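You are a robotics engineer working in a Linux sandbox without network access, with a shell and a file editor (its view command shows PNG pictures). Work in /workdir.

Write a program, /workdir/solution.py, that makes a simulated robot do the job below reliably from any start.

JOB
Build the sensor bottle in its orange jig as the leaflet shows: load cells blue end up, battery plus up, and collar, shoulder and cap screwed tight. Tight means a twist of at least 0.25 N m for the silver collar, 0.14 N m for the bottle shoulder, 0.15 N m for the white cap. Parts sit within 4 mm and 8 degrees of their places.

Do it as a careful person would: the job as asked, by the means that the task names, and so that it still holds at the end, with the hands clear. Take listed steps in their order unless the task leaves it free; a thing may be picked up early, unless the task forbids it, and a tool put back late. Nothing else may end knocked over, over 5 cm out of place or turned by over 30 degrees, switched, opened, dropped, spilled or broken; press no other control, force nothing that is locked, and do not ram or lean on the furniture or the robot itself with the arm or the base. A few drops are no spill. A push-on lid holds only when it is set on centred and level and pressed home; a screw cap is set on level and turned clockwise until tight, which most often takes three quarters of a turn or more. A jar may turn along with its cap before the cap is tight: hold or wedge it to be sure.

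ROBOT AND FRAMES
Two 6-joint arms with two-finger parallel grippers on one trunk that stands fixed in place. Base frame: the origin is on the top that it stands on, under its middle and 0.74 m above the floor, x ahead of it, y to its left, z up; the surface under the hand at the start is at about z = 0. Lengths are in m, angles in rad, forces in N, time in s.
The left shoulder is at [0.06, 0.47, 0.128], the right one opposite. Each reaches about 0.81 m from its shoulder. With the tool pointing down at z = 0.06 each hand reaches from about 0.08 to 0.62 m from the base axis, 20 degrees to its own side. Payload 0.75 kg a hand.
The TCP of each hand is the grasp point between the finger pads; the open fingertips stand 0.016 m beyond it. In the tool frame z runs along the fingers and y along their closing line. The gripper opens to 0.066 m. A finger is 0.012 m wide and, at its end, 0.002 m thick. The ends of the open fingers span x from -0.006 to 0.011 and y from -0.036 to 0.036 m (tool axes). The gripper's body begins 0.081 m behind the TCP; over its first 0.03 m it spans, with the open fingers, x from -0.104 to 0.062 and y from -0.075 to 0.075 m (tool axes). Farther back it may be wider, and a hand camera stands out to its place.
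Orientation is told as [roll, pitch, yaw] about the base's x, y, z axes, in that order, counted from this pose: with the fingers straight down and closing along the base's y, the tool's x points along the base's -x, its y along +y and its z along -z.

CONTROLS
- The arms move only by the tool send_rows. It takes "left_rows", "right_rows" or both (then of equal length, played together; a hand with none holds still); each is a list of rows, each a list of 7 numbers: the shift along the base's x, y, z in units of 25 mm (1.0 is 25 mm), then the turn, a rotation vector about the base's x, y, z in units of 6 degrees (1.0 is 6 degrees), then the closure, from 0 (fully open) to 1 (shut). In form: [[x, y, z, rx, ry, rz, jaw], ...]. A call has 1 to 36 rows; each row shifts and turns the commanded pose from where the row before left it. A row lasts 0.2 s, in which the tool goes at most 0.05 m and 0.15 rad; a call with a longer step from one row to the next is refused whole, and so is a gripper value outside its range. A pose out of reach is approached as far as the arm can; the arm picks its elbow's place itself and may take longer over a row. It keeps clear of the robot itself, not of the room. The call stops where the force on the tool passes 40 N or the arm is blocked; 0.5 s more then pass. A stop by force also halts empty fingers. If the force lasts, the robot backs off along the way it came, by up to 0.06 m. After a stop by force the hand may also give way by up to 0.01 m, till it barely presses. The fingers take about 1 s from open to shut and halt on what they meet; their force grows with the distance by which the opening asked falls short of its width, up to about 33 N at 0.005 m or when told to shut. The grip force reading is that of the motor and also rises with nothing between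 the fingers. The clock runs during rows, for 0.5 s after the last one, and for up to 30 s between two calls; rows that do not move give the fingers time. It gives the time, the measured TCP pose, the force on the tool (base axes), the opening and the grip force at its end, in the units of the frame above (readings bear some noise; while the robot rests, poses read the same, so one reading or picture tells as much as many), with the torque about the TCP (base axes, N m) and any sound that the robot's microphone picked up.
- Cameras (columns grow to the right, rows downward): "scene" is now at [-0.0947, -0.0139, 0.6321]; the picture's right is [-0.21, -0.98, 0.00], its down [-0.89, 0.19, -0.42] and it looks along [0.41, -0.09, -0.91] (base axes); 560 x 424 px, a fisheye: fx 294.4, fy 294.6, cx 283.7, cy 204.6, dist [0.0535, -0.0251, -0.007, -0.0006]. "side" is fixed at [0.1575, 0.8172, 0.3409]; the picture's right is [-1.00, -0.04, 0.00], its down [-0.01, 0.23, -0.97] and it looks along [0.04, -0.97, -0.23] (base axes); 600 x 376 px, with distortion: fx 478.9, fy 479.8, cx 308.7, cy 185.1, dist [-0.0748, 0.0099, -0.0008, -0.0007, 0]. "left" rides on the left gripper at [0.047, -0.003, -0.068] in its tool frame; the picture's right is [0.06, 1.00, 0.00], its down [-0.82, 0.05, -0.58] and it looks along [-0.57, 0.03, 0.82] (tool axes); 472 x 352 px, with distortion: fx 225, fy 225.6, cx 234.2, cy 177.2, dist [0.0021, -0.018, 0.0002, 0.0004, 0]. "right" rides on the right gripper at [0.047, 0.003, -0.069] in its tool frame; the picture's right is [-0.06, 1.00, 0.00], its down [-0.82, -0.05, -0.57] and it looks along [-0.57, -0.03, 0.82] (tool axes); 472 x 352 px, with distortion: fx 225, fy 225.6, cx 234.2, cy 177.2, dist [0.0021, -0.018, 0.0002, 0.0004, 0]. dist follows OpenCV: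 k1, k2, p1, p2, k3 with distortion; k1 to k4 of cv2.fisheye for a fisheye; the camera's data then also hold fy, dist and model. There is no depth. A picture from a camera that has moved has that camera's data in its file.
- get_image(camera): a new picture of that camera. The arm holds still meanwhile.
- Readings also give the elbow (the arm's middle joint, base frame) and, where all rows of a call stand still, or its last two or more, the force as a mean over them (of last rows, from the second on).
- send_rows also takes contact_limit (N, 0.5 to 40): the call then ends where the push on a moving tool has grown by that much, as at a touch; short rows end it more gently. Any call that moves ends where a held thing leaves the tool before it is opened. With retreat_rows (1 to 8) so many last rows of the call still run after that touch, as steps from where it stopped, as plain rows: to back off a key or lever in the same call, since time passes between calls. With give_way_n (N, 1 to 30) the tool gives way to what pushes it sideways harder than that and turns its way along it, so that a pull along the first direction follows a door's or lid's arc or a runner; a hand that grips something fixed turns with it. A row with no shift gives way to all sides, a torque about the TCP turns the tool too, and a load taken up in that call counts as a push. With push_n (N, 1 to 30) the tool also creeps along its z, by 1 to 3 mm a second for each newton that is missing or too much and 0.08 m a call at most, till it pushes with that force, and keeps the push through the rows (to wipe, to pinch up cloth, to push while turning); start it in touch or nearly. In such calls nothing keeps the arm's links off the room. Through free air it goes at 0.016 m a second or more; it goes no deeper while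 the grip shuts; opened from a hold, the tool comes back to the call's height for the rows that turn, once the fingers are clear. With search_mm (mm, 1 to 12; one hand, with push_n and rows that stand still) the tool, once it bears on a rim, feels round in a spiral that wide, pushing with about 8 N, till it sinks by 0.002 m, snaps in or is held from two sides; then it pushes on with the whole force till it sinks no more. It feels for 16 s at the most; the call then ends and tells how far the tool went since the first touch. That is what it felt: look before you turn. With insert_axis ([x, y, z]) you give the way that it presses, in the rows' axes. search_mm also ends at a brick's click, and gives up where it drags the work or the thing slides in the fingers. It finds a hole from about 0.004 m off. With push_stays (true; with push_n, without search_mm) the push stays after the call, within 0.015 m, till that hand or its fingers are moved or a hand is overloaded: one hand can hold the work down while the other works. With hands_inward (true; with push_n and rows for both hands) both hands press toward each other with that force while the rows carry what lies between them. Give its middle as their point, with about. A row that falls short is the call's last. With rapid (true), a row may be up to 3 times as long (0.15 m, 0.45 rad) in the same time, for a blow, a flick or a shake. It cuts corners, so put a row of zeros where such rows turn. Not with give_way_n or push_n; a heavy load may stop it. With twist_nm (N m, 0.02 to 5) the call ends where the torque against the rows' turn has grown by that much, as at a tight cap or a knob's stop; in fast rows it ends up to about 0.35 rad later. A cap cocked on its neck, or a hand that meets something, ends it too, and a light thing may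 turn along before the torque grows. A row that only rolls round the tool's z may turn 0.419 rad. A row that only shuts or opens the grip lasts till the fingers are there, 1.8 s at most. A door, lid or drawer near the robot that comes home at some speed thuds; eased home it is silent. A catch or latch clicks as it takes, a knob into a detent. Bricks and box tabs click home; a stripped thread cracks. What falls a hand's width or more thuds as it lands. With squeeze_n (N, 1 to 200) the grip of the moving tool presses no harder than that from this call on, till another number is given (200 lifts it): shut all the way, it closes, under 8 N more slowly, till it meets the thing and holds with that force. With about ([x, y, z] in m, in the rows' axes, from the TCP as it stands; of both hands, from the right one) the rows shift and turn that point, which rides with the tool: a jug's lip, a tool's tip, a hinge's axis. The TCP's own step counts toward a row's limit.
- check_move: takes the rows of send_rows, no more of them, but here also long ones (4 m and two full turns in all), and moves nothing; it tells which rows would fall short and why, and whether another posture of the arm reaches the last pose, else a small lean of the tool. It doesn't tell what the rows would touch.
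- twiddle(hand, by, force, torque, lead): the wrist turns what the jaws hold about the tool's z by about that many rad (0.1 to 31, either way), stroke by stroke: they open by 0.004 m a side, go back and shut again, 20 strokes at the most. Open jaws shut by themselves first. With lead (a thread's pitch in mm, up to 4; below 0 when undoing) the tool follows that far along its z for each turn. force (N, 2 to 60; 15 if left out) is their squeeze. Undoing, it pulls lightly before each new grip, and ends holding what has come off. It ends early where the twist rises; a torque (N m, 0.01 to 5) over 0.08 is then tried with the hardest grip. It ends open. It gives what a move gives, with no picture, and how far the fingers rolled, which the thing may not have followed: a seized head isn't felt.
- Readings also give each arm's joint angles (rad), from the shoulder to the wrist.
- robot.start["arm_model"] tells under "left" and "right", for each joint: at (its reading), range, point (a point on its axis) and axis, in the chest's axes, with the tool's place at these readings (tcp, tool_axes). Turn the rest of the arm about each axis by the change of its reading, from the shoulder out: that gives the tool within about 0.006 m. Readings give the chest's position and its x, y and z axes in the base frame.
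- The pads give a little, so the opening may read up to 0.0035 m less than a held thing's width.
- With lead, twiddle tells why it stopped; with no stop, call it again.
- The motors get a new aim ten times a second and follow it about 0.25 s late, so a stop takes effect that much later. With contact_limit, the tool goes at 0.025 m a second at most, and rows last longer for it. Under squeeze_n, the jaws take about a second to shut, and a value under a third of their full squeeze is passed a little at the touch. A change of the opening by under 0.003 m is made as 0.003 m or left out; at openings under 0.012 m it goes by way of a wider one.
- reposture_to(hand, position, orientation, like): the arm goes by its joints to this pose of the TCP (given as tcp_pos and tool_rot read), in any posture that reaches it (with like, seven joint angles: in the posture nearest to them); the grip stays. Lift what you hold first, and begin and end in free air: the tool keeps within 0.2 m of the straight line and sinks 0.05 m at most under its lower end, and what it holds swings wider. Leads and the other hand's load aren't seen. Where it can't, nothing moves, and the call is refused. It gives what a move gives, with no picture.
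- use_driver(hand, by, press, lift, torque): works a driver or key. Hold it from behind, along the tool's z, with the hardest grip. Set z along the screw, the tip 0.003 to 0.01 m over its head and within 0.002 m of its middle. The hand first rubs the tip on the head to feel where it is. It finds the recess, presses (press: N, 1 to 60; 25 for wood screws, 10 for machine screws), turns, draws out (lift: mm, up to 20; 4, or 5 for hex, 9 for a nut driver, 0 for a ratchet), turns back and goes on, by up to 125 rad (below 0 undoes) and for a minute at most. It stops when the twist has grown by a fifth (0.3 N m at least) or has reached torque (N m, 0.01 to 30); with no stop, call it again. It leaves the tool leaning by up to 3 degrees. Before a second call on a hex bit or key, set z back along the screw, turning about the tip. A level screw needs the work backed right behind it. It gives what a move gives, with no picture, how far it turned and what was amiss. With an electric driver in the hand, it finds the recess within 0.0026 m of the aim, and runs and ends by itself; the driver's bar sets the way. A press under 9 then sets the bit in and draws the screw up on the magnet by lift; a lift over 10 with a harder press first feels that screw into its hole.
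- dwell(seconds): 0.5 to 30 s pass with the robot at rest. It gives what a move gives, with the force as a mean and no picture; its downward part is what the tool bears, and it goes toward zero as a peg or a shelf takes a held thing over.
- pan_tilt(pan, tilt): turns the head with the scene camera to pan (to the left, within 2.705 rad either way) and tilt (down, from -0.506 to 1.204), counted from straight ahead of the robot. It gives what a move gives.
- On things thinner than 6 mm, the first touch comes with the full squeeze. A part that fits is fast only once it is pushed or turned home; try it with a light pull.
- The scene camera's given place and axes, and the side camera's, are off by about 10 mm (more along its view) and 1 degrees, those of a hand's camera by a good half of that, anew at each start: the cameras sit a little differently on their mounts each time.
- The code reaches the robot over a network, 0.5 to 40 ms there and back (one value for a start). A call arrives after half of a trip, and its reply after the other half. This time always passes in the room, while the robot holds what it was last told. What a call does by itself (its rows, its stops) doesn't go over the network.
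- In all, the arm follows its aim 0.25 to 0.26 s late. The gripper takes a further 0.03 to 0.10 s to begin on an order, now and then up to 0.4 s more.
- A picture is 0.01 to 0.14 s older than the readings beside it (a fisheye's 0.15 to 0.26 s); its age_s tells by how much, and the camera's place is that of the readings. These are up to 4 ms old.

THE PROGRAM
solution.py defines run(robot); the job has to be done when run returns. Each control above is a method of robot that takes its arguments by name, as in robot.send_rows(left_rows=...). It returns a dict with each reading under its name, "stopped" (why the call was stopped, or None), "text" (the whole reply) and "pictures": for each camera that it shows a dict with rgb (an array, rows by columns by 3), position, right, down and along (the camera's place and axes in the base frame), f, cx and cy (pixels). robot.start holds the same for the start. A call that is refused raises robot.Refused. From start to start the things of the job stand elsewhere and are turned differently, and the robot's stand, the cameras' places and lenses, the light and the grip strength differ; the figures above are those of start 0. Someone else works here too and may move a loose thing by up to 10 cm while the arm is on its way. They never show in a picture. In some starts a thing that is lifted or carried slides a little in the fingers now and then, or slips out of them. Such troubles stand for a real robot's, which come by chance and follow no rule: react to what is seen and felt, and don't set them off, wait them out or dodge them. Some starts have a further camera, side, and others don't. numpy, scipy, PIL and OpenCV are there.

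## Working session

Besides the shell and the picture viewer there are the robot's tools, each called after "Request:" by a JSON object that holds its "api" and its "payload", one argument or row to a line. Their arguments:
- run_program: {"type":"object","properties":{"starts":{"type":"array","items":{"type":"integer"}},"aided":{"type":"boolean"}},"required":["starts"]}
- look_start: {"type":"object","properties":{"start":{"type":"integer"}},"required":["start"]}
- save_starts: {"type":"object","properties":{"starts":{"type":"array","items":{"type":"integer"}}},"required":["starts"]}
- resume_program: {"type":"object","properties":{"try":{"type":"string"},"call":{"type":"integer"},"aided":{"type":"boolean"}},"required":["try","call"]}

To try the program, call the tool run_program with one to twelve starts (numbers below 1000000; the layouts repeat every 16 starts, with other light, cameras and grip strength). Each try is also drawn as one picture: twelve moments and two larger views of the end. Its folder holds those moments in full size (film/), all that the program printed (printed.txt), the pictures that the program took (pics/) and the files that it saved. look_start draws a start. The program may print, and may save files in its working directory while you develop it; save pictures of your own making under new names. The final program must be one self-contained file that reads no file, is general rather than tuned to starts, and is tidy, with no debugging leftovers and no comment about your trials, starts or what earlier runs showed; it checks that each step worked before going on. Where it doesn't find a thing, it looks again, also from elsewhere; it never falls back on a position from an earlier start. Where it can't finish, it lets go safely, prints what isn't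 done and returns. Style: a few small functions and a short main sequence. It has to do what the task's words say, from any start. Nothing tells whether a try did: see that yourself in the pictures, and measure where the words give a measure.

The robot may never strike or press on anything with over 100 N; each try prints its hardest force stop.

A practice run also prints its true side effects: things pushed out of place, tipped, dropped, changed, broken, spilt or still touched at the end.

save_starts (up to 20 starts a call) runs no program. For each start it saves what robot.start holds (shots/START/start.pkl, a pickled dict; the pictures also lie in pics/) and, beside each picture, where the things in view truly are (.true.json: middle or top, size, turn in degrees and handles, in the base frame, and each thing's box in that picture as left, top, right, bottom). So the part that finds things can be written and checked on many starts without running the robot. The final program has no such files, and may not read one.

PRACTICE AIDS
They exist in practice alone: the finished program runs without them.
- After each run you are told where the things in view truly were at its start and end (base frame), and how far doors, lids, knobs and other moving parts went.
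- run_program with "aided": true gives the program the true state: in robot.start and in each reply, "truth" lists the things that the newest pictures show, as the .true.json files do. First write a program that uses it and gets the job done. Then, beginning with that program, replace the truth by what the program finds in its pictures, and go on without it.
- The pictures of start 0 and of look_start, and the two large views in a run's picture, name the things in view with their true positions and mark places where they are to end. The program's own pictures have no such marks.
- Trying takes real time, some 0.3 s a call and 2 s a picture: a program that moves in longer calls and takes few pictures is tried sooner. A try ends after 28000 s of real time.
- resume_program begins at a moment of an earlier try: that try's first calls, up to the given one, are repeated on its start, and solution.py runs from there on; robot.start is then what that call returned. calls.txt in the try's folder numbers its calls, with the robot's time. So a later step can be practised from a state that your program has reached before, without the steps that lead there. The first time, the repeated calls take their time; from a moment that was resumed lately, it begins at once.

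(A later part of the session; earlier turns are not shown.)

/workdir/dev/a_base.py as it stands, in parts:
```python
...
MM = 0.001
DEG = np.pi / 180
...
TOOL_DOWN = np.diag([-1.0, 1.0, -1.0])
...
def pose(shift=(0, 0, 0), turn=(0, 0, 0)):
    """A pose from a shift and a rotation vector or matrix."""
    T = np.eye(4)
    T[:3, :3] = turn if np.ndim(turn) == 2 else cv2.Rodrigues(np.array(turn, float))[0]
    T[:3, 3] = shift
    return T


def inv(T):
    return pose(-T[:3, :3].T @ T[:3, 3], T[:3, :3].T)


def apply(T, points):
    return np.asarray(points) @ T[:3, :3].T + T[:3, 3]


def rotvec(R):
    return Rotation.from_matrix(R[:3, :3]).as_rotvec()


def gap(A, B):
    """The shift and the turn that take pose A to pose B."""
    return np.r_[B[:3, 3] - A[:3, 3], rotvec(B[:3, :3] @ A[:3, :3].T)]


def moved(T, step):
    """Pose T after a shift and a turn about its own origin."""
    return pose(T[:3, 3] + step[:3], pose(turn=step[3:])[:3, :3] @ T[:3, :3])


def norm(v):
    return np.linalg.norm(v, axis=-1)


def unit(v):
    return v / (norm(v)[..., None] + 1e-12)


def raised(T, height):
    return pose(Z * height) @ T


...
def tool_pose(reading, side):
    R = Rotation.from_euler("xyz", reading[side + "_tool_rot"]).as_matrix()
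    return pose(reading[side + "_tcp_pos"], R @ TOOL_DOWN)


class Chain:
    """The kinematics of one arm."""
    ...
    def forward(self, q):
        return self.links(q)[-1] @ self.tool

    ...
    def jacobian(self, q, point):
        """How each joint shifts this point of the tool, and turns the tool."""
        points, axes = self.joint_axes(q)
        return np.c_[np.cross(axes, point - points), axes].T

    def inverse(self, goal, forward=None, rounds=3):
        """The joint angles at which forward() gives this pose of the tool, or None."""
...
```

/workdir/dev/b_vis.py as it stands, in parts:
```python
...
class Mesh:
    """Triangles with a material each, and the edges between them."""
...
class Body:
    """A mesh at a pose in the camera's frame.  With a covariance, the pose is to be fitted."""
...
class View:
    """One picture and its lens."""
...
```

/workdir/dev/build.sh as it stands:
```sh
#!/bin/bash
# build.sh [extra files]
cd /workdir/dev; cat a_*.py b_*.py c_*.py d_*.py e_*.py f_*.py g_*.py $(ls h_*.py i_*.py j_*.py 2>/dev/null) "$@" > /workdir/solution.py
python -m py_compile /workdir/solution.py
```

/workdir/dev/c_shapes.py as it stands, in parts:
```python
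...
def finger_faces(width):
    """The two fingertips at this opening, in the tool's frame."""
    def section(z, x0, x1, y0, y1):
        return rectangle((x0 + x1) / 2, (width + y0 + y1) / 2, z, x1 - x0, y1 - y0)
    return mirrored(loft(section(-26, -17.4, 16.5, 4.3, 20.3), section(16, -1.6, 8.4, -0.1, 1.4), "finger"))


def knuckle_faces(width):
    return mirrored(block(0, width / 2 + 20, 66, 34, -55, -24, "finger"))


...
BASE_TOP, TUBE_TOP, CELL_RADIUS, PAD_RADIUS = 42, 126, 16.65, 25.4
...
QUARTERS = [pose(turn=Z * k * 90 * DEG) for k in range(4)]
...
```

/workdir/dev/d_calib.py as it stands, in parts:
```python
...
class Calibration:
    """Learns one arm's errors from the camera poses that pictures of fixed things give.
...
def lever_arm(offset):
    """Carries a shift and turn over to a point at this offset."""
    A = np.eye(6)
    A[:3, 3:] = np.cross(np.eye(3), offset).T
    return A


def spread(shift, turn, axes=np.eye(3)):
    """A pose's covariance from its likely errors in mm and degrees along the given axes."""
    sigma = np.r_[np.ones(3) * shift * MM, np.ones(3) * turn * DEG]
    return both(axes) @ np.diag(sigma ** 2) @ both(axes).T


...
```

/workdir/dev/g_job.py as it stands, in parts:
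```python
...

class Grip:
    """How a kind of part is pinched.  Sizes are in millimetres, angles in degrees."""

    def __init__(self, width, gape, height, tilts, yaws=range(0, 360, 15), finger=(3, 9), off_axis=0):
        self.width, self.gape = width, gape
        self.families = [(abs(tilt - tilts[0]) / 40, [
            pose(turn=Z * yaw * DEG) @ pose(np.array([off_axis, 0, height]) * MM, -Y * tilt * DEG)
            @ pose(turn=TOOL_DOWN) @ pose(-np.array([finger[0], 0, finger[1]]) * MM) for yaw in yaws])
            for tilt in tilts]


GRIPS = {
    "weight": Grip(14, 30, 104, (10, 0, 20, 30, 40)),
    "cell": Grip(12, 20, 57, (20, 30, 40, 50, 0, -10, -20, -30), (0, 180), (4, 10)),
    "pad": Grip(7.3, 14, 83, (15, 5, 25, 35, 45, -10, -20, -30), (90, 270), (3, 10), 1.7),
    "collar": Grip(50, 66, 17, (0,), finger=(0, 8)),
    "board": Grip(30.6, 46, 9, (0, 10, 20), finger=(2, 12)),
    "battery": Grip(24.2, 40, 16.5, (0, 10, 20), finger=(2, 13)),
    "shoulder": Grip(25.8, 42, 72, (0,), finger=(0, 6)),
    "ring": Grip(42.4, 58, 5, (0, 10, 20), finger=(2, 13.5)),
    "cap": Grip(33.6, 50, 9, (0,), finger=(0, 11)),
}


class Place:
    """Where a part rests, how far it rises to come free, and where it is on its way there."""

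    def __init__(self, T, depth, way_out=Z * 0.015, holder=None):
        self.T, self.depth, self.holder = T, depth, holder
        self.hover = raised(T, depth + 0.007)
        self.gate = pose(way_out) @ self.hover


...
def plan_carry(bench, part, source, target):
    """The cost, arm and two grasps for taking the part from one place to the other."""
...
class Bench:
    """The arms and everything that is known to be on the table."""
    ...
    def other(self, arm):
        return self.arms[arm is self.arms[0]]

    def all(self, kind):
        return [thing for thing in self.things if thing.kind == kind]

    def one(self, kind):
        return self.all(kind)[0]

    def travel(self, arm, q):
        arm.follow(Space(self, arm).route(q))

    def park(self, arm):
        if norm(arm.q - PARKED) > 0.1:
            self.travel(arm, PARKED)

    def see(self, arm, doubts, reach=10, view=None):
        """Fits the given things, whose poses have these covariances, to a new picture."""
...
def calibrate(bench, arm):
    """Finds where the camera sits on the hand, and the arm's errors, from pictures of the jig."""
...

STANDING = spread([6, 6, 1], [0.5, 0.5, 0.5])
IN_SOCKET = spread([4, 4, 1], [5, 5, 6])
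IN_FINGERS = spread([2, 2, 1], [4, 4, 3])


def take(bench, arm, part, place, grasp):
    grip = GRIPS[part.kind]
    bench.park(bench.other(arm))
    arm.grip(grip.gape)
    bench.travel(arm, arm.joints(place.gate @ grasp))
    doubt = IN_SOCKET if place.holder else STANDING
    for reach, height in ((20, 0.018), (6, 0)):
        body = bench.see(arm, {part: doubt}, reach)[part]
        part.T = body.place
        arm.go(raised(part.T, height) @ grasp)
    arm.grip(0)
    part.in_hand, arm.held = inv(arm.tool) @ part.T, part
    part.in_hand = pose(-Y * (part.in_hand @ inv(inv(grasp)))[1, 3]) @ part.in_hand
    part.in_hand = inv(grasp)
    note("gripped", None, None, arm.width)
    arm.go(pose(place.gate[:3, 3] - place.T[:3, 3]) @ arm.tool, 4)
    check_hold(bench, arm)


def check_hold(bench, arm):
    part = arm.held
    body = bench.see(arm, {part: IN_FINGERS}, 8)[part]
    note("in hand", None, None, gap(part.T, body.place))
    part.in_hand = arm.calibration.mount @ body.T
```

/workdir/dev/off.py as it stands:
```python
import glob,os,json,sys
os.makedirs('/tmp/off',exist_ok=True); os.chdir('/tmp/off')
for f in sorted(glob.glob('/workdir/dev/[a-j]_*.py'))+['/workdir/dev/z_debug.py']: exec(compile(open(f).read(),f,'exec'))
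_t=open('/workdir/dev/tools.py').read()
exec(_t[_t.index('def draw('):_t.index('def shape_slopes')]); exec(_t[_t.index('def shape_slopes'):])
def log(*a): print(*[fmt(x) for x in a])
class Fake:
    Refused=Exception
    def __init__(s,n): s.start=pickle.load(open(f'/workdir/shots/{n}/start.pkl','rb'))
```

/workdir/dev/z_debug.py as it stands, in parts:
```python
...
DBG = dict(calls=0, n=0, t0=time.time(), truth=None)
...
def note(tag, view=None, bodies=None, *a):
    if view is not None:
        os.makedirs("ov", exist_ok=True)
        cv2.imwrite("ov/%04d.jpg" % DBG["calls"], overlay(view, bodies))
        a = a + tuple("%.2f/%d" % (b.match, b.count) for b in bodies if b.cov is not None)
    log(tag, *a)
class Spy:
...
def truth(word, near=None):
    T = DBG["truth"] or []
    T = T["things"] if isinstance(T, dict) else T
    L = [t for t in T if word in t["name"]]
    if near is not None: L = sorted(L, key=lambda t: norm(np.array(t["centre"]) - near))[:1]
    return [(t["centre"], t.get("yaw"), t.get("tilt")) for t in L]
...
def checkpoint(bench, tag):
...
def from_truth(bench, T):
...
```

```bash
cd /workdir; cat > dev/e_arm.py <<'EOF'


# ---------------------------------------------------------------- moving an arm

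class Setback(Exception):
    """A step did not work out."""


class Arm:
    """One arm.  Each joint trails its command by a dead band, which the moves make up for."""

    BAND = np.array([4.3, 9, 6.5, 4, 2, 4]) / 1000
    ROW = np.r_[[25 * MM] * 3, [6 * DEG] * 3]
    OPEN = 66

    def __init__(self, robot, side):
        self.robot, self.side, self.chain = robot, side, Chain(robot.start, side)
        self.read(robot.start)
        self.lead, self.jaw, self.held = np.zeros(6), 0.0, None
        self.told_mount = inv(tool_pose(robot.start, side)) @ View(robot.start["pictures"][side]).T
        self.calibration = Calibration(self.chain, self.told_mount)

    @property
    def tool(self):
        return self.calibration.tool(self.q)

    def read(self, reply):
        self.reply = reply
        self.q = self.chain.inverse(tool_pose(reply, self.side))
        self.width = reply[self.side + "_gripper_width"] / MM

    def send(self, aims, **options):
        """Commands these joint angles in turn.  Returns why the arm stopped short, if it did."""
        poses = [self.chain.forward(aim) for aim in [self.q + self.lead, *aims]]
        rows = [[*(gap(a, b) / self.ROW), self.jaw] for a, b in zip(poses, poses[1:])]
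        for i in range(0, len(rows), 36):
            self.read(self.robot.send_rows(**{self.side + "_rows": rows[i:i + 36]}, **options))
            if self.reply["stopped"] or "push_n" in options:
                self.lead = np.zeros(6)
                return self.reply["stopped"]
        self.lead = aims[-1] - self.q
        return None

    def follow(self, path, stride=35):
        """Goes through these joint angles, by so many millimetres a row at the most."""
        aims, q, lead = [], self.q, np.clip(self.lead, -self.BAND, self.BAND)
        for goal in path:
            lead = np.where(np.abs(goal - q) > 0.7 * self.BAND + 0.002, np.sign(goal - q) * self.BAND, lead)
            rows = int(self.sweep(q, goal) / (stride * MM) * 1.4) + 1
            shares = np.linspace(0, 1, rows + 1)[1:]
            shares = 0.6 * shares + 0.4 * (1 - np.cos(np.pi * shares)) / 2
            aims += [q + lead + (goal - q) * share for share in shares]
            q = goal
        stopped = self.send(aims)
        self.lead = np.clip(self.lead, -self.BAND, self.BAND)
        if stopped:
            raise Setback(f"the {self.side} arm stopped: {stopped}")

    def sweep(self, a, b):
        """How far the hand travels between two postures; a turn counts as at a 0.27 m radius."""
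        poses = [self.chain.forward(q) for q in np.linspace(a, b, 5)]
        steps = [gap(p, q) for p, q in zip(poses, poses[1:])]
        return 4 * max(max(norm(step[:3]), 0.27 * norm(step[3:])) for step in steps)

    def joints(self, goal):
        q = self.calibration.joints(goal)
        if q is None:
            raise Setback(f"out of the {self.side} arm's reach")
        return q

    def go(self, goal, within=3, stride=12):
        """Takes the tool straight to this pose, till it is within so many millimetres."""
        for _ in range(4):
            start = self.tool
            step = gap(start, goal)
            if norm(step[:3]) < within * MM and norm(step[3:]) < 0.4 * within * DEG:
                return
            legs = int(norm(step[:3]) / 0.03) + 1
            self.follow([self.joints(moved(start, step * (i + 1) / legs)) for i in range(legs)], stride)

    def aim_after(self, shift, turn=(0, 0, 0), point=(0, 0, 0)):
        """The command that differs from the last by this shift, and this turn about a point of the tool."""
        tool = self.tool
        goal = moved(tool @ pose(point), np.r_[shift, turn]) @ inv(pose(point))
        return self.lead + self.joints(goal)

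    def nudge(self, shift, rows=1, **options):
        start = self.q + self.lead
        return self.send(list(np.linspace(start, self.aim_after(shift), rows + 1)[1:]), **options)

    def lower(self, goal, point=(0, 0, 0), within=0.4):
        """Comes down on this pose in small steps and steers the given point of the tool on the way.

        The joints that lower the hand never turn back, so only the first has a dead band to cross.
        """
        spot = apply(goal, point)
        for i in range(24):
            miss = spot - apply(self.tool, point)
            if miss[2] > -within * MM:
                break
            swing = self.chain.jacobian(self.q, spot)[:3, 0]
            aside = miss @ unit(swing)
            drop = np.clip(-0.35 * miss[2], 0.8 * MM, 6 * MM)
            if abs(aside) > within * MM and miss[2] > -2.5 * MM and i < 16:
                drop = 0
            along = np.clip(0.7 * (miss * [1, 1, 0] - aside * unit(swing)), -0.5 * drop, 0.5 * drop)
            turn = gap(self.tool, goal)[3:]
            aim = self.aim_after(along - Z * drop, 0.5 * turn * (miss[2] < -5 * MM and norm(turn) > 0.7 * DEG), point)
            lead = np.clip(aim[0] - self.q[0], -0.007, 0.007)
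            if abs(aside) > 0.75 * within * MM:
                aim[0] += 0.5 * aside / norm(swing) + np.sign(aside) * max(0, 0.003 - np.sign(aside) * lead)
            else:
                aim[0] -= 0.3 * lead
            if self.send([aim]) or (i > 2 and spot[2] - apply(self.tool, point)[2] - miss[2] < 0.1 * drop > 0.2 * MM):
                break
        return spot - apply(self.tool, point)

    def grip(self, width, squeeze=200):
        """Sets the opening in millimetres."""
        self.jaw = float(np.clip(1 - width / self.OPEN, 0, 1))
        self.send([self.q + self.lead] * 3, squeeze_n=squeeze)

    def look(self):
        """A picture from the hand's camera, which is placed where the calibration puts it."""
        view = View(self.robot.get_image(camera=self.side)["pictures"][self.side])
        view.T, view.cov = self.calibration.doubt(self.q)
        return view

    def finger_bodies(self, cov=None):
        """The fingers as the hand's camera sees them."""
        T = inv(self.calibration.mount)
        return [Body(Mesh(finger_faces(self.width)), T, cov), Body(Mesh(knuckle_faces(self.width)), T)]
EOF
python - <<'EOF'
s=open('/workdir/dev/g_job.py').read()
a=s.index('class Grip:'); b=s.index('class Place:')
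s=s[:a]+'''class Grip:
    """How a kind of part is pinched.  Sizes are in millimetres, angles in degrees.

    Each hold is the hand's tilt toward its camera's side and the point of the fingers (x, z) that
    lies on the part's axis at the given height.  The first hold is the one preferred.
    """

    def __init__(self, width, gape, height, holds, yaws=range(0, 360, 15), off_axis=0):
        self.width, self.gape = width, gape
        self.families = [(abs(tilt - holds[0][0]) / 40, [
            pose(turn=Z * yaw * DEG) @ pose(np.array([0, off_axis * np.sin(-yaw * DEG), height]) * MM, -Y * tilt * DEG)
            @ pose(turn=TOOL_DOWN) @ pose(-np.array([x, 0, z]) * MM) for yaw in yaws])
            for tilt, x, z in holds]


GRIPS = {
    "weight": Grip(14, 30, 104, [(tilt, 3, 9) for tilt in (10, 0, 20, 30, 40)]),
    "cell": Grip(12, 20, 57, [(30, 1, 11), (22, 0.5, 11), (40, 1.5, 11), (50, 2, 11),
                              (-12, 6, 11), (-20, 6, 11), (-30, 5, 11), (-4, 8, 11)], (0, 180)),
    "pad": Grip(7.3, 14, 84, [(tilt, 3, 11) for tilt in (20, 10, 0, 30, 40, -10, -20, -30)], (90, 270), 1.7),
    "collar": Grip(50, 66, 17, [(0, 0, 8)]),
    "board": Grip(30.6, 46, 9, [(tilt, 2, 12) for tilt in (0, 10, 20)]),
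    "battery": Grip(24.2, 40, 16.5, [(tilt, 2, 13) for tilt in (0, 10, 20)]),
    "shoulder": Grip(25.8, 42, 72, [(0, 0, 6)]),
    "ring": Grip(42.4, 58, 5, [(tilt, 2, 13.5) for tilt in (0, 10, 20)]),
    "cap": Grip(33.6, 50, 9, [(0, 0, 11)]),
}


'''+s[b:]
a=s.index('STANDING = ')
s=s[:a]+'''STANDING = spread([6, 6, 1], [0.5, 0.5, 0.5])
IN_SOCKET = spread([4, 4, 1], [5, 5, 6])
SEATED = spread([2, 2, 0.7], [0.4, 0.4, 1])


def take(bench, arm, part, place, grasp):
    grip = GRIPS[part.kind]
    bench.park(bench.other(arm))
    arm.grip(grip.gape)
    bench.travel(arm, arm.joints(place.gate @ grasp))
    doubt = IN_SOCKET if place.holder else STANDING
    part.T = bench.see(arm, {part: doubt}, 20)[part].place
    arm.go(raised(part.T, 0.018) @ grasp, 2)
    part.T = bench.see(arm, {part: doubt}, 6)[part].place
    note("lowered", None, None, arm.lower(part.T @ grasp, within=0.8) / MM)
    part.in_hand = inv(arm.tool) @ part.T
    arm.grip(0)
    arm.held = part
    note("gripped", None, None, arm.width, gap(inv(grasp), part.in_hand))
    arm.go(pose(place.gate[:3, 3] - place.T[:3, 3]) @ arm.tool, 4)
    check_hold(bench, arm)


def in_fingers(arm, scale=1.0):
    """How a held part may lie otherwise than thought: it slides and swivels between the pads."""
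    A = lever_arm(arm.tool[:3, :3] @ (arm.held.in_hand[:3, 3] - [0, 0, 0.01]))
    return A @ spread([1.5, 0.8, 1.5], [1.5, 3, 2], arm.tool[:3, :3]) @ A.T * scale ** 2


def check_hold(bench, arm):
    part = arm.held
    body = bench.see(arm, {part: in_fingers(arm)}, 8)[part]
    part.in_hand = arm.calibration.mount @ body.T


def line_up(bench, arm, place):
    """Looks at the held part and its place together.  Returns the pose that the part is to take."""
    part, holder = arm.held, place.holder
    bodies = bench.see(arm, {holder: SEATED, part: in_fingers(arm, 0.5)}, 6)
    part.in_hand = arm.calibration.mount @ bodies[part].T
    return bodies[holder].place @ inv(holder.T) @ place.T
'''
open('/workdir/dev/g_job.py','w').write(s)
EOF
cat > dev/t0.py <<'EOF'

def foot(arm, seat):
    T = inv(seat) @ arm.tool @ arm.held.in_hand
    return np.r_[T[:3, 3], rotvec(T)]

def carry(bench, part, source, target):
    t0 = time.time()
    cost, arm, g0, g1 = plan_carry(bench, part, source, target)
    log("plan", part.kind, cost, arm.side, "tilt %.0f" % (np.arcsin(g0[2, 0]) / DEG), "%.1f s" % (time.time() - t0))
    take(bench, arm, part, source, g0)
    if part.kind != "pad": part.in_hand = part.in_hand @ g0 @ inv(g1)
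    bench.travel(arm, arm.joints(target.gate @ inv(part.in_hand)))
    check_hold(bench, arm)
    return arm

def search(arm, **kw):
    t = arm.reply["clock"]
    arm.send([arm.q + arm.lead] * 3, insert_axis=[0, 0, -1], **kw)
    log("search %.1f s" % (arm.reply["clock"] - t), [l for l in arm.reply["text"].split("\n") if not l.startswith(("left_", "right_", "chest", "head", "clock"))])

def trial(bench, arm, target, offset, mode):
    part = arm.held
    arm.go(raised(target.T, target.depth + 0.011) @ inv(part.in_hand), 2)
    seat = line_up(bench, arm, target)
    arm.lower(raised(seat @ pose(offset), target.depth + 0.0005) @ inv(part.in_hand), part.in_hand[:3, 3])
    a = foot(arm, seat)
    arm.nudge(-Z * 0.004, 4)
    b = foot(arm, seat)
    sunk = target.depth - b[2]
    log("PECK", part.kind, "at", a, "then", b, "sunk %.1f" % (sunk / MM))
    if sunk < 0.002 and mode:
        search(arm, push_n=5, search_mm=2)
        c = foot(arm, seat); sunk = target.depth - c[2]
        log("SEARCH", part.kind, c, "sunk %.1f" % (sunk / MM))
    elif sunk > 0.002:
        arm.nudge(-Z * 0.008, 6)
    s2 = line_up(bench, arm, target)
    log("SEEN", part.kind, foot(arm, s2), truth("frame"))
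    return sunk > 0.002, seat
EOF
cat > dev/t3.py <<'EOF'

def run(robot):
    robot = Spy(robot)
    bench = Bench(robot)
    from_truth(bench, robot.start["truth"])
    S = DBG["S"] = bench.one("jig").T
    for arm in bench.arms: bench.park(arm)
    for arm in bench.arms: calibrate(bench, arm)
    checkpoint(bench, "calibrated")
    frame = bench.one("frame")
    part = bench.one("weight")
    target = Place(raised(S, 0.0265), 0.0995, holder=frame)
    arm = carry(bench, part, Place(part.T, 0.019, holder=bench.one("stand")), target)
    ok, seat = trial(bench, arm, target, np.zeros(3), 1)
    if not ok: return
    arm.go(raised(seat, 0.003) @ inv(part.in_hand))
    arm.grip(30); arm.held = None; part.T = target.T
    arm.go(raised(arm.tool, 0.03))
    checkpoint(bench, "weight_in")
    rng = np.random.default_rng(0)
    for k, cell in zip((3, 0, 1, 2), bench.all("cell")):
        T = S @ QUARTERS[k] @ pose([CELL_RADIUS * MM, 0, 0.0265])
        target = Place(T, 0.0155, T[:3, 0] * 0.02 + Z * 0.015, frame)
        arm = carry(bench, cell, Place(cell.T, 0.014, holder=bench.one("rack")), target)
        checkpoint(bench, "cell_hover%d" % k)
        for i in range(10):
            ok, seat = trial(bench, arm, target, np.r_[rng.uniform(-.0008, .0008, 2), 0] * (i < 5), i < 5)
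            if ok and i >= 5: break
        else: return
        arm.nudge(-Z * 0.004, 4)
        arm.grip(20); arm.held = None; cell.T = T
        arm.go(raised(arm.tool, 0.02), 3)
        arm.go(pose(T[:3, 0] * 0.02 + Z * 0.015) @ arm.tool, 3)
        bench.see(arm, {cell: spread([1, 1, 3], [3, 3, 3])}, 6)
        log(truth("frame"), truth("cell", T[:3, 3]))
        checkpoint(bench, "cell_in%d" % k)
EOF
dev/build.sh z_debug.py t0.py t3.py; cat > /tmp/p.py <<'EOF'
exec(open('/workdir/dev/off.py').read())
np.set_printoptions(precision=2,suppress=True)
for g in GRIPS['pad'].families[2][1]: print(g@pose([.003,0,.011])*1000)
EOF
python /tmp/p.py
```

```text
[[   -0.  -1000.      0.      1.7]
 [-1000.      0.      0.      0. ]
 [    0.      0.  -1000.     84. ]
 [    0.      0.      0.   1000. ]]
[[    0.   1000.      0.      1.7]
 [ 1000.     -0.      0.     -0. ]
 [    0.      0.  -1000.     84. ]
 [    0.      0.      0.   1000. ]]
```

Request:
{"api": "run_program", "payload": {
  "starts": [0],
  "aided": true
}}

```text
start 0: the program ran to its end; ended at 633 s after 503 calls; force stops 0; side effects: sb cell2 is still touched; picture: runs/016_start0/film.png
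truly, at the start (base frame, m): load cell middle [0.225, 0.277, 0.038], turned 0.0 degrees; black grip pad middle [0.281, 0.277, 0.051], turned 180.0 degrees; load cell middle [0.225, 0.222, 0.038], turned 0.0 degrees; black grip pad middle [0.281, 0.222, 0.051], turned 180.0 degrees; load cell middle [0.225, 0.167, 0.038], turned 0.0 degrees; black grip pad middle [0.281, 0.167, 0.051], turned 180.0 degrees; load cell middle [0.225, 0.112, 0.038], turned 0.0 degrees; black grip pad middle [0.281, 0.112, 0.051], turned 180.0 degrees; brass weight middle [0.32, -0.125, 0.062], turned -90.0 degrees; purple sensor board middle [0.304, -0.31, 0.007], turned -175.0 degrees; yellow battery middle [0.205, -0.256, 0.011], turned 74.0 degrees; teal light ring middle [0.118, -0.112, 0.005], turned 55.0 degrees; silver collar middle [0.147, 0.007, 0.015], turned 7.0 degrees; bottle shoulder middle [0.362, -0.014, 0.025], turned 66.0 degrees; white cap middle [0.192, -0.125, 0.009], turned -129.0 degrees; bottle frame middle [0.255, -0.02, 0.066], turned -90.0 degrees
truly, at the end (base frame, m): load cell middle [0.225, 0.277, 0.038], turned 0.0 degrees; black grip pad middle [0.281, 0.277, 0.051], turned 180.0 degrees; load cell middle [0.254, -0.001, 0.075], turned -88.0 degrees; black grip pad middle [0.281, 0.222, 0.051], turned 180.0 degrees; load cell middle [0.271, -0.02, 0.058], turned 1.0 degrees; black grip pad middle [0.281, 0.167, 0.051], turned 180.0 degrees; load cell middle [0.255, -0.037, 0.058], turned 91.0 degrees; black grip pad middle [0.281, 0.112, 0.051], turned 180.0 degrees; brass weight middle [0.255, -0.02, 0.082], turned -56.0 degrees; purple sensor board middle [0.304, -0.31, 0.007], turned -175.0 degrees; yellow battery middle [0.205, -0.256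, 0.011], turned 74.0 degrees; teal light ring middle [0.118, -0.112, 0.005], turned 55.0 degrees; silver collar middle [0.147, 0.007, 0.015], turned 7.0 degrees; bottle shoulder middle [0.362, -0.014, 0.025], turned 66.0 degrees; white cap middle [0.192, -0.125, 0.009], turned -129.0 degrees; bottle frame middle [0.255, -0.02, 0.066], turned -89.0 degrees
truly, parts that move: oscilloscope scale knob turns from 0 (shut) to 270 (open) degrees: 0 at the start, 0 to 0 on the way, 0 at the end
```

```bash
cd /workdir; grep -v " see \| calibrate" runs/016*/log.txt | cut -c1-330
```

```text
  27 plan weight 0.44 right tilt -10 1.7 s
  40 lowered [ 0.7 -0.2 -0.7]
  41 gripped 12.90 [[ 0.6 -0.5  0.6] mm [-0.1  0.4 -0.3] deg]
  57 PECK weight at [[-0.2  0.2 99. ] mm [-0.2 -0.2 -0.2] deg] then [[-0.1  0.2 96. ] mm [-0.  -0.2 -0.1] deg] sunk 3.5
  59 SEEN weight [[-0.1  0.1 87.9] mm [ 0.5 -0.5 -0.3] deg] [([0.255, -0.02, 0.066], -90.0, 0)]
  66 === checkpoint weight_in real 92 s
  66 plan cell 1.57 right tilt -50 0.4 s
  81 lowered [ 1.3 -1.1 -6.3]
  82 gripped 10.70 [[ 4.3 -1.7  4.7] mm [ 0.6  0.1 -0.3] deg]
  88 === checkpoint cell_hover3 real 117 s
  97 PECK cell at [[ 1.2 -1.7 16.3] mm [0.  0.1 0. ] deg] then [[-0.1 -1.4 15.6] mm [-0.   0.5 -0. ] deg] sunk -0.1
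  98 search 17.1 s ["right joints allow a turn about the tool's z of: [4.712, -1.222]", 'the right tool went since the first touch: [0.0008, -0.0003, -0.0027]']
  98 SEARCH cell [[-1.8 -0.5 13.2] mm [-0.   1.7 -0.4] deg] sunk 2.3
  99 SEEN cell [[-2.4 -1.4 15.4] mm [-0.4  1.6 -0.6] deg] [([0.255, -0.02, 0.066], -90.0, 0)]
 117 PECK cell at [[-0.1 -1.6 16.2] mm [-0.   0.2 -0. ] deg] then [[-0.8 -1.2 14.7] mm [-0.1  0.4  0. ] deg] sunk 0.8
 118 search 19.8 s ["right joints allow a turn about the tool's z of: [4.887, -1.222]", 'the right tool went since the first touch: [-0.0002, -0.0004, -0.0025]']
 118 SEARCH cell [[-2.5  0.1 -2.6] mm [ 0.2  1.8 -0.7] deg] sunk 18.1
 119 SEEN cell [[-3.6  0.1 -0.3] mm [ 0.3  1.8 -0.4] deg] [([0.255, -0.02, 0.066], -90.0, 0)]
 135 PECK cell at [[ 0.7  0.3 15.3] mm [-0.2  0.4  0.1] deg] then [[-0.7  0.3 14.5] mm [-0.2  0.7  0.1] deg] sunk 1.0
 136 STOPPED send_rows stopped in row 3 (right hand): it sank and bears again, or is held from two sides; the commanded pose is now the measured one
 136 search 5.5 s ["right joints allow a turn about the tool's z of: [4.887, -1.222]", 'the right tool went since the first touch: [0.0008, -0.0023, -0.015]', 'stopped in row 3 (right hand): it sank and bears again, or is held from two sides; the commanded pose is now the measured one']
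 136 SEARCH cell [[-0.7  1.2 -0.5] mm [-0.4  2.5 -0.1] deg] sunk 16.0
 137 SEEN cell [[-3.1  0.1 -0.1] mm [-0.7  2.8 -0.5] deg] [([0.255, -0.02, 0.066], -89.0, 0)]
 146 PECK cell at [[ 0.4  0.6 22. ] mm [ 0.3  0.6 -0.2] deg] then [[-0.3  1.7 21.5] mm [ 0.7  1.  -0.3] deg] sunk -6.0
 147 STOPPED send_rows stopped in row 3 (right hand): it sank and bears again, or is held from two sides; the commanded pose is now the measured one
 147 search 4.6 s ["right joints allow a turn about the tool's z of: [4.887, -1.047]", 'the right tool went since the first touch: [-0.0007, 0.0002, -0.0147]', 'stopped in row 3 (right hand): it sank and bears again, or is held from two sides; the commanded pose is now the measured one']
 147 SEARCH cell [[-4.8  0.2 -0.4] mm [ 0.8  3.5 -0.8] deg] sunk 15.9
 148 SEEN cell [[-3.9 -0.2 -0. ] mm [ 0.2  2.9 -0.6] deg] [([0.255, -0.02, 0.066], -90.0, 0)]
 159 PECK cell at [[ 2.3 -0.6 15.7] mm [-0.2 -0.3  0. ] deg] then [[ 0.4 -0.5 15. ] mm [-0.1  0.1  0.1] deg] sunk 0.5
 160 search 18.6 s ["right joints allow a turn about the tool's z of: [4.887, -1.222]", 'the right tool went since the first touch: [-0.0004, -0.0002, -0.0009]']
 160 SEARCH cell [[-2.6  0.1 -1. ] mm [ 0.2  1.4 -1.4] deg] sunk 16.5
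 161 SEEN cell [[-3.3 -0.3 -0.1] mm [-0.1  1.8 -1.2] deg] [([0.255, -0.02, 0.066], -90.0, 0)]
 176 PECK cell at [[ 2.1 -0.8 14.2] mm [-0.2 -0.  -0.6] deg] then [[ 1.   0.3 11.5] mm [-0.   0.2 -0.4] deg] sunk 4.0
 178 SEEN cell [[-3.  -0.1  5.3] mm [-0.1  1.2 -0.5] deg] [([0.255, -0.019, 0.066], -90.0, 0)]
 184 [([0.255, -0.02, 0.066], -90.0, 0)] [([0.255, -0.036, 0.058], 90.0, 0)]
 184 === checkpoint cell_in3 real 272 s
 184 plan cell 1.47 left tilt 4 0.5 s
 200 lowered [-0.9 -0.1 -0.4]
 201 gripped 11.10 [[1.4 0.7 0.5] mm [-0.7  0.4 -0.1] deg]
 205 === checkpoint cell_hover0 real 293 s
 227 PECK cell at [[ 0.9 -0.9 14.9] mm [-0.7 -0.1  0. ] deg] then [[ 0.4 -0.3 11.8] mm [-0.6 -0.1 -0. ] deg] sunk 3.7
 229 SEEN cell [[ 0.4 -0.   4.8] mm [-0.7 -0.2  0.3] deg] [([0.255, -0.02, 0.066], -90.0, 0)]
 245 PECK cell at [[ 0.3 -0.7 14.5] mm [0.1 0.  0.4] deg] then [[ 0.2 -0.8 13.4] mm [ 0.1 -0.   0.4] deg] sunk 2.1
 247 SEEN cell [[ 1.3 -1.   7.3] mm [-0.1 -0.2  0.5] deg] [([0.255, -0.02, 0.066], -91.0, 0)]
 254 PECK cell at [[-1.   0.6 15.9] mm [0.3 0.6 0.4] deg] then [[ 0.1  0.6 13.1] mm [0.2 0.5 0.6] deg] sunk 2.4
 256 SEEN cell [[0.6 0.  8. ] mm [-0.   0.3  0.6] deg] [([0.255, -0.02, 0.066], -90.0, 0)]
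 266 PECK cell at [[-0.3  0.4 15.5] mm [0.2 0.5 0. ] deg] then [[ 0.1  0.7 12.8] mm [0.2 0.4 0.1] deg] sunk 2.7
 268 SEEN cell [[0.2 0.6 4.6] mm [0.1 0.1 0.2] deg] [([0.255, -0.02, 0.066], -90.0, 0)]
 280 PECK cell at [[-0.4 -0.8 16.2] mm [-0.1  0.6 -0. ] deg] then [[-0.7 -0.1 12.8] mm [0.1 0.6 0.1] deg] sunk 2.7
 282 SEEN cell [[-0.3  0.5  4.3] mm [-0.   0.2  0.7] deg] [([0.255, -0.02, 0.066], -91.0, 0)]
 287 PECK cell at [[-0.2 -0.3 15.1] mm [ 0.4  0.4 -0. ] deg] then [[-0.2  0.4 11.7] mm [ 0.4  0.4 -0. ] deg] sunk 3.8
 289 SEEN cell [[-0.3  0.7  2.6] mm [0.5 0.2 0.2] deg] [([0.255, -0.02, 0.066], -90.0, 0)]
 294 [([0.255, -0.02, 0.066], -90.0, 0)] [([0.271, -0.019, 0.058], 0.0, 0)]
 294 === checkpoint cell_in0 real 370 s
 294 plan cell 0.58 left tilt -30 0.3 s
 308 lowered [ 0.  -0.3 -0.5]
 309 gripped 11.20 [[ 0.1 -0.3  0.5] mm [ 0.  -0.1  0.1] deg]
 313 === checkpoint cell_hover1 real 389 s
 339 PECK cell at [[ 0.   0.7 14.9] mm [-0.4  0.9  0.2] deg] then [[-0.6  0.3 13.6] mm [-0.6  1.3  0.3] deg] sunk 1.9
 340 STOPPED send_rows stopped in row 3 (left hand): it sank and bears again, or is held from two sides; the commanded pose is now the measured one
 340 search 3.6 s ["left joints allow a turn about the tool's z of: [2.269, -3.665]", 'the left tool went since the first touch: [0.0002, 0.0, -0.0143]', 'stopped in row 3 (left hand): it sank and bears again, or is held from two sides; the commanded pose is now the measured one']
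 340 SEARCH cell [[-2.2 -0.1 -1.1] mm [-0.8  2.1  0.4] deg] sunk 16.6
 341 SEEN cell [[-3.  -0.2 -0.2] mm [-0.9  2.   0.1] deg] [([0.255, -0.02, 0.066], -90.0, 0)]
 358 PECK cell at [[ 1.9  1.  16.2] mm [0.1 0.4 0.3] deg] then [[ 1.   0.6 15.6] mm [-0.   0.8  0.4] deg] sunk -0.1
 359 search 18.9 s ["left joints allow a turn about the tool's z of: [2.269, -3.84]", 'the left tool went since the first touch: [0.0001, -0.0001, -0.0004]']
 359 SEARCH cell [[-2.2 -0.1 -1.1] mm [-0.7  2.4 -1.1] deg] sunk 16.6
 360 SEEN cell [[-3.1 -0.4 -0.6] mm [-0.8  2.9 -1.4] deg] [([0.255, -0.02, 0.066], -90.0, 0)]
 378 PECK cell at [[-0.4  1.  15.9] mm [-0.2  0.8 -0.1] deg] then [[-0.9  0.1 15. ] mm [-0.4  1.   0.1] deg] sunk 0.5
 379 search 18.2 s ["left joints allow a turn about the tool's z of: [2.269, -3.665]", 'the left tool went since the first touch: [0.0006, -0.0015, -0.0037]']
 379 SEARCH cell [[-3.3 -1.3 -1.6] mm [-0.5  1.8  0.1] deg] sunk 17.1
 380 SEEN cell [[-3.7 -0.4 -1. ] mm [0.1 1.7 0. ] deg] [([0.255, -0.02, 0.066], -90.0, 0)]
 388 PECK cell at [[-0.7 -2.1 26.2] mm [-0.4  1.   0.1] deg] then [[-0.4 -1.9 22.3] mm [-0.3  0.5  0.1] deg] sunk -6.8
 389 STOPPED send_rows stopped in row 3 (left hand): it sank and bears again, or is held from two sides; the commanded pose is now the measured one
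 389 search 5.0 s ["left joints allow a turn about the tool's z of: [2.269, -3.665]", 'the left tool went since the first touch: [-0.0015, 0.0006, -0.0156]', 'stopped in row 3 (left hand): it sank and bears again, or is held from two sides; the commanded pose is now the measured one']
 389 SEARCH cell [[-2.5 -0.6 -2. ] mm [-0.7  1.6 -0.2] deg] sunk 17.5
 390 SEEN cell [[-2.6 -0.5 -1.5] mm [-0.5  1.8 -0.6] deg] [([0.255, -0.02, 0.066], -90.0, 0)]
 411 PECK cell at [[-0.6  1.4 16.1] mm [-0.4  0.7 -0.1] deg] then [[-0.6  1.  14.3] mm [-0.5  0.9 -0.1] deg] sunk 1.2
 412 search 18.3 s ["left joints allow a turn about the tool's z of: [2.269, -3.665]", 'the left tool went since the first touch: [0.0, -0.0004, -0.0024]']
 412 SEARCH cell [[-3.5  0.1 -1.2] mm [-1.   2.8  1.4] deg] sunk 16.7
 413 SEEN cell [[-3.8 -0.3 -1.2] mm [-1.1  2.6  0.9] deg] [([0.255, -0.02, 0.066], -89.0, 1)]
 435 PECK cell at [[-0.5  0.7 16.2] mm [-0.1  0.2 -0.1] deg] then [[-1.4  0.3 14.2] mm [-0.1  0.2 -0.2] deg] sunk 1.3
 436 SEEN cell [[-2.3  0.4 14. ] mm [-0.   0.9  0. ] deg] [([0.255, -0.021, 0.066], -90.0, 0)]
 458 PECK cell at [[-2.4 -0.2 16.4] mm [-0.3  0.9  0. ] deg] then [[-2.4 -0.1 13.6] mm [-0.3  1.2 -0. ] deg] sunk 1.9
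 459 SEEN cell [[-3.2 -0.  13.2] mm [0.1 2.  0.2] deg] [([0.255, -0.021, 0.066], -90.0, 0)]
 472 PECK cell at [[ 0.2  0.  16.1] mm [-0.3  0.3 -0.2] deg] then [[ 0.1  0.3 14.1] mm [-0.4  0.5  0. ] deg] sunk 1.4
 473 SEEN cell [[-0.9  0.3 13.7] mm [-0.2  1.3  0.4] deg] [([0.255, -0.02, 0.066], -90.0, 0)]
 488 PECK cell at [[ 0.3 -0.1 15.6] mm [-0.3  0.1 -0.1] deg] then [[-0.6 -0.7 15.1] mm [-0.4  0.4  0.1] deg] sunk 0.4
 489 SEEN cell [[-1.4 -0.6 15. ] mm [-0.2  0.8  0.3] deg] [([0.255, -0.02, 0.066], -89.0, 0)]
 502 PECK cell at [[ 0.2  0.2 16.2] mm [-0.1  0.5 -0.4] deg] then [[-0.   0.  14.8] mm [-0.2  0.6 -0.3] deg] sunk 0.7
 503 SEEN cell [[-0.9  0.  14.6] mm [-0.2  1.4 -0.1] deg] [([0.255, -0.02, 0.066], -89.0, 0)]
```

```bash
cd /workdir; ls runs/016*/ov | tr '\n' ' '; grep " see " runs/016*/log.txt | sed -n '42,62p' | cut -c1-250; python - <<'EOF'
import cv2,numpy as np
ims=[cv2.imread(f'/workdir/runs/016_start0/ov/{n:04d}.jpg')[250:600,330:620] for n in (313,341,436,473,229,119)]
ims=[cv2.resize(i,None,fx=2,fy=2,interpolation=cv2.INTER_CUBIC) for i in ims]
cv2.imwrite('/tmp/m.png',np.vstack([np.hstack(ims[:3]),np.hstack(ims[3:])]))
EOF
```

```text
0004.jpg 0006.jpg 0008.jpg 0010.jpg 0013.jpg 0016.jpg 0018.jpg 0021.jpg 0024.jpg 0026.jpg 0031.jpg 0034.jpg 0044.jpg 0046.jpg 0049.jpg 0059.jpg 0069.jpg 0074.jpg 0085.jpg 0088.jpg 0091.jpg 0099.jpg 0103.jpg 0119.jpg 0124.jpg 0137.jpg 0140.jpg 0148.jpg 0151.jpg 0161.jpg 0166.jpg 0178.jpg 0184.jpg 0188.jpg 0192.jpg 0203.jpg 0205.jpg 0209.jpg 0229.jpg 0232.jpg 0247.jpg 0252.jpg 0256.jpg 0261.jpg 0268.jpg 0273.jpg 0282.jpg 0284.jpg 0289.jpg 0294.jpg 0297.jpg 0301.jpg 0311.jpg 0313.jpg 0317.jpg 0341.jpg 0344.jpg 0360.jpg 0365.jpg 0380.jpg 0383.jpg 0390.jpg 0393.jpg 0413.jpg 0418.jpg 0436.jpg 0440.jpg 0459.jpg 0462.jpg 0473.jpg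 0475.jpg 0489.jpg 0492.jpg 0503.jpg  301 see cell [[ 0.3 -0.3  0.9] mm [-0.1 -0.6 -0.5] deg] 0.82/82
 311 see cell [[-1.6 -0.4 -0.1] mm [-0.5  0.9 -0.2] deg] 0.93/112
 313 see cell [[ 0.1  0.3 -0.3] mm [ 0.7 -0.2 -0. ] deg] 0.80/101
 317 see frame [[-0.9  1.   0.9] mm [ 0.7 -0.2  0.3] deg] cell [[-0.1 -0.  -0.1] mm [0.1 0.1 0. ] deg] 0.84/326 0.88/117
 341 see frame [[-0.8  0.3  0.2] mm [-0.1 -0.1  0.5] deg] cell [[ 0.1 -1.2 -0. ] mm [-0.7 -0.  -0. ] deg] 0.79/282 0.92/84
 344 see frame [[-0.6  1.2  0.7] mm [ 0.2 -0.1  0.2] deg] cell [[ 0.2  1.  -0.1] mm [ 1.1 -0.2 -0.1] deg] 0.87/331 0.84/118
 360 see frame [[-0.7  0.9  0.4] mm [-0.1 -0.1  0.4] deg] cell [[ 0.2 -1.1  0.2] mm [-0.7 -0.1 -0.1] deg] 0.81/293 0.85/77
 365 see frame [[-0.6  0.4  0.6] mm [ 0.2 -0.   0.4] deg] cell [[ 0.4 -2.3 -0. ] mm [-2.1 -0.4 -0.1] deg] 0.86/304 0.81/111
 380 see frame [[-0.3  0.5  0.2] mm [-0.1 -0.1  0.6] deg] cell [[-0.6 -0.3  0.1] mm [-0.1  0.6  0.1] deg] 0.83/293 0.86/76
 383 see frame [[-0.8  1.2  0.7] mm [ 0.1 -0.1  0.2] deg] cell [[-0.  -1.8 -0.4] mm [-1.7 -0.  -0. ] deg] 0.88/319 0.64/84
 390 see frame [[-0.4  0.8  0.6] mm [ 0.  -0.3  0.6] deg] cell [[ 0.1 -0.5  0.4] mm [-0.3  0.  -0. ] deg] 0.81/293 0.94/76
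 393 see frame [[-0.7  1.   0.2] mm [ 0.1 -0.   0.3] deg] cell [[-0.1  0.7 -0.1] mm [0.7 0.1 0. ] deg] 0.84/301 0.69/104
 413 see frame [[-0.8  0.6  0.6] mm [-0.3 -0.1  0.7] deg] cell [[ 0.2 -0.5  0.4] mm [-0.3 -0.3 -0.1] deg] 0.79/274 0.88/75
 418 see frame [[-0.7  0.4  0.5] mm [ 0.2 -0.1  0.2] deg] cell [[ 0.8 -2.6 -0.3] mm [-2.5 -0.8 -0.2] deg] 0.88/289 0.70/79
 436 see frame [[-0.8  0.5  0.7] mm [ 0.2 -0.1  0.1] deg] cell [[-0.1 -0.8 -0. ] mm [-0.7  0.   0. ] deg] 0.82/286 0.67/79
 440 see frame [[-0.6  0.2  0.4] mm [0.1 0.  0.2] deg] cell [[ 0.2 -1.3 -0. ] mm [-1.2 -0.2 -0. ] deg] 0.84/300 0.67/85
 459 see frame [[-0.6  0.2  0.8] mm [ 0.2 -0.1  0.1] deg] cell [[-0.2 -0.8  0. ] mm [-0.7  0.3  0. ] deg] 0.84/294 0.78/81
 462 see frame [[-0.8  0.1  0.2] mm [0.1 0.  0.5] deg] cell [[0.1 0.8 0. ] mm [ 0.6 -0.1 -0. ] deg] 0.84/267 0.76/97
 473 see frame [[-0.8  0.3  0.7] mm [ 0.2 -0.1  0.2] deg] cell [[ 0.  -0.8  0.1] mm [-0.7 -0.   0. ] deg] 0.79/267 0.70/77
 475 see frame [[-0.7  0.7  0.3] mm [0.1 0.  0.7] deg] cell [[-0.1  1.1 -0. ] mm [ 1.   0.1 -0.1] deg] 0.83/286 0.65/96
 489 see frame [[-0.6  0.9  0.5] mm [ 0.2 -0.1  0.6] deg] cell [[-0.  -0.5  0. ] mm [-0.4  0.1  0. ] deg] 0.88/302 0.73/82
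```

View /tmp/m.png

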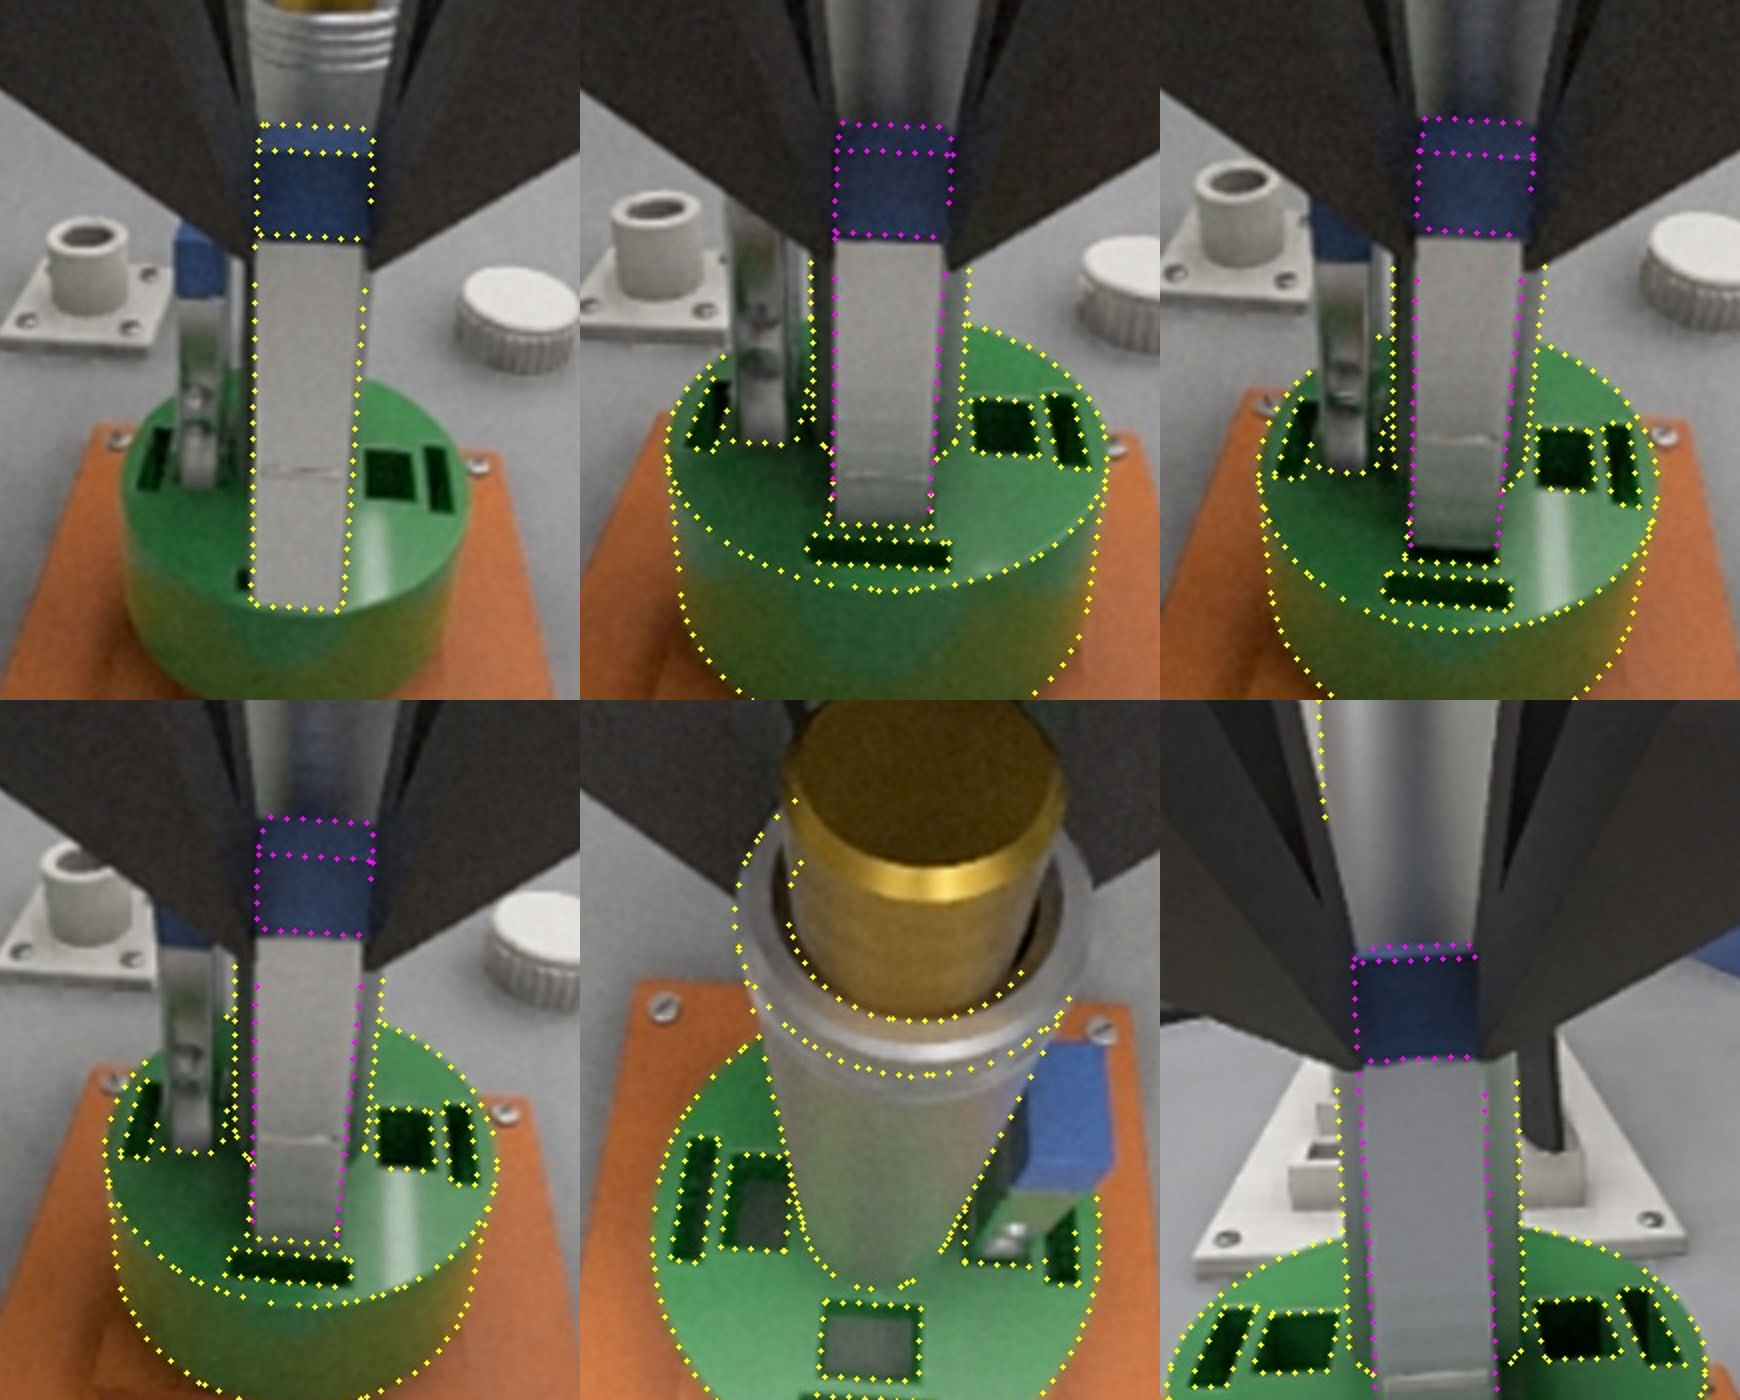

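```bash
cd /workdir; python - <<'EOF'
import cv2,numpy as np
ims=[cv2.imread(f'/workdir/runs/016_start0/ov/{n:04d}.jpg')[290:600,390:560] for n in (317,344,365,383,418,440,462,475)]
ims=[cv2.resize(i,None,fx=2,fy=2,interpolation=cv2.INTER_CUBIC) for i in ims]
cv2.imwrite('/tmp/m.png',np.vstack([np.hstack(ims[:4]),np.hstack(ims[4:])]))
EOF
```

```text
(no output)
```

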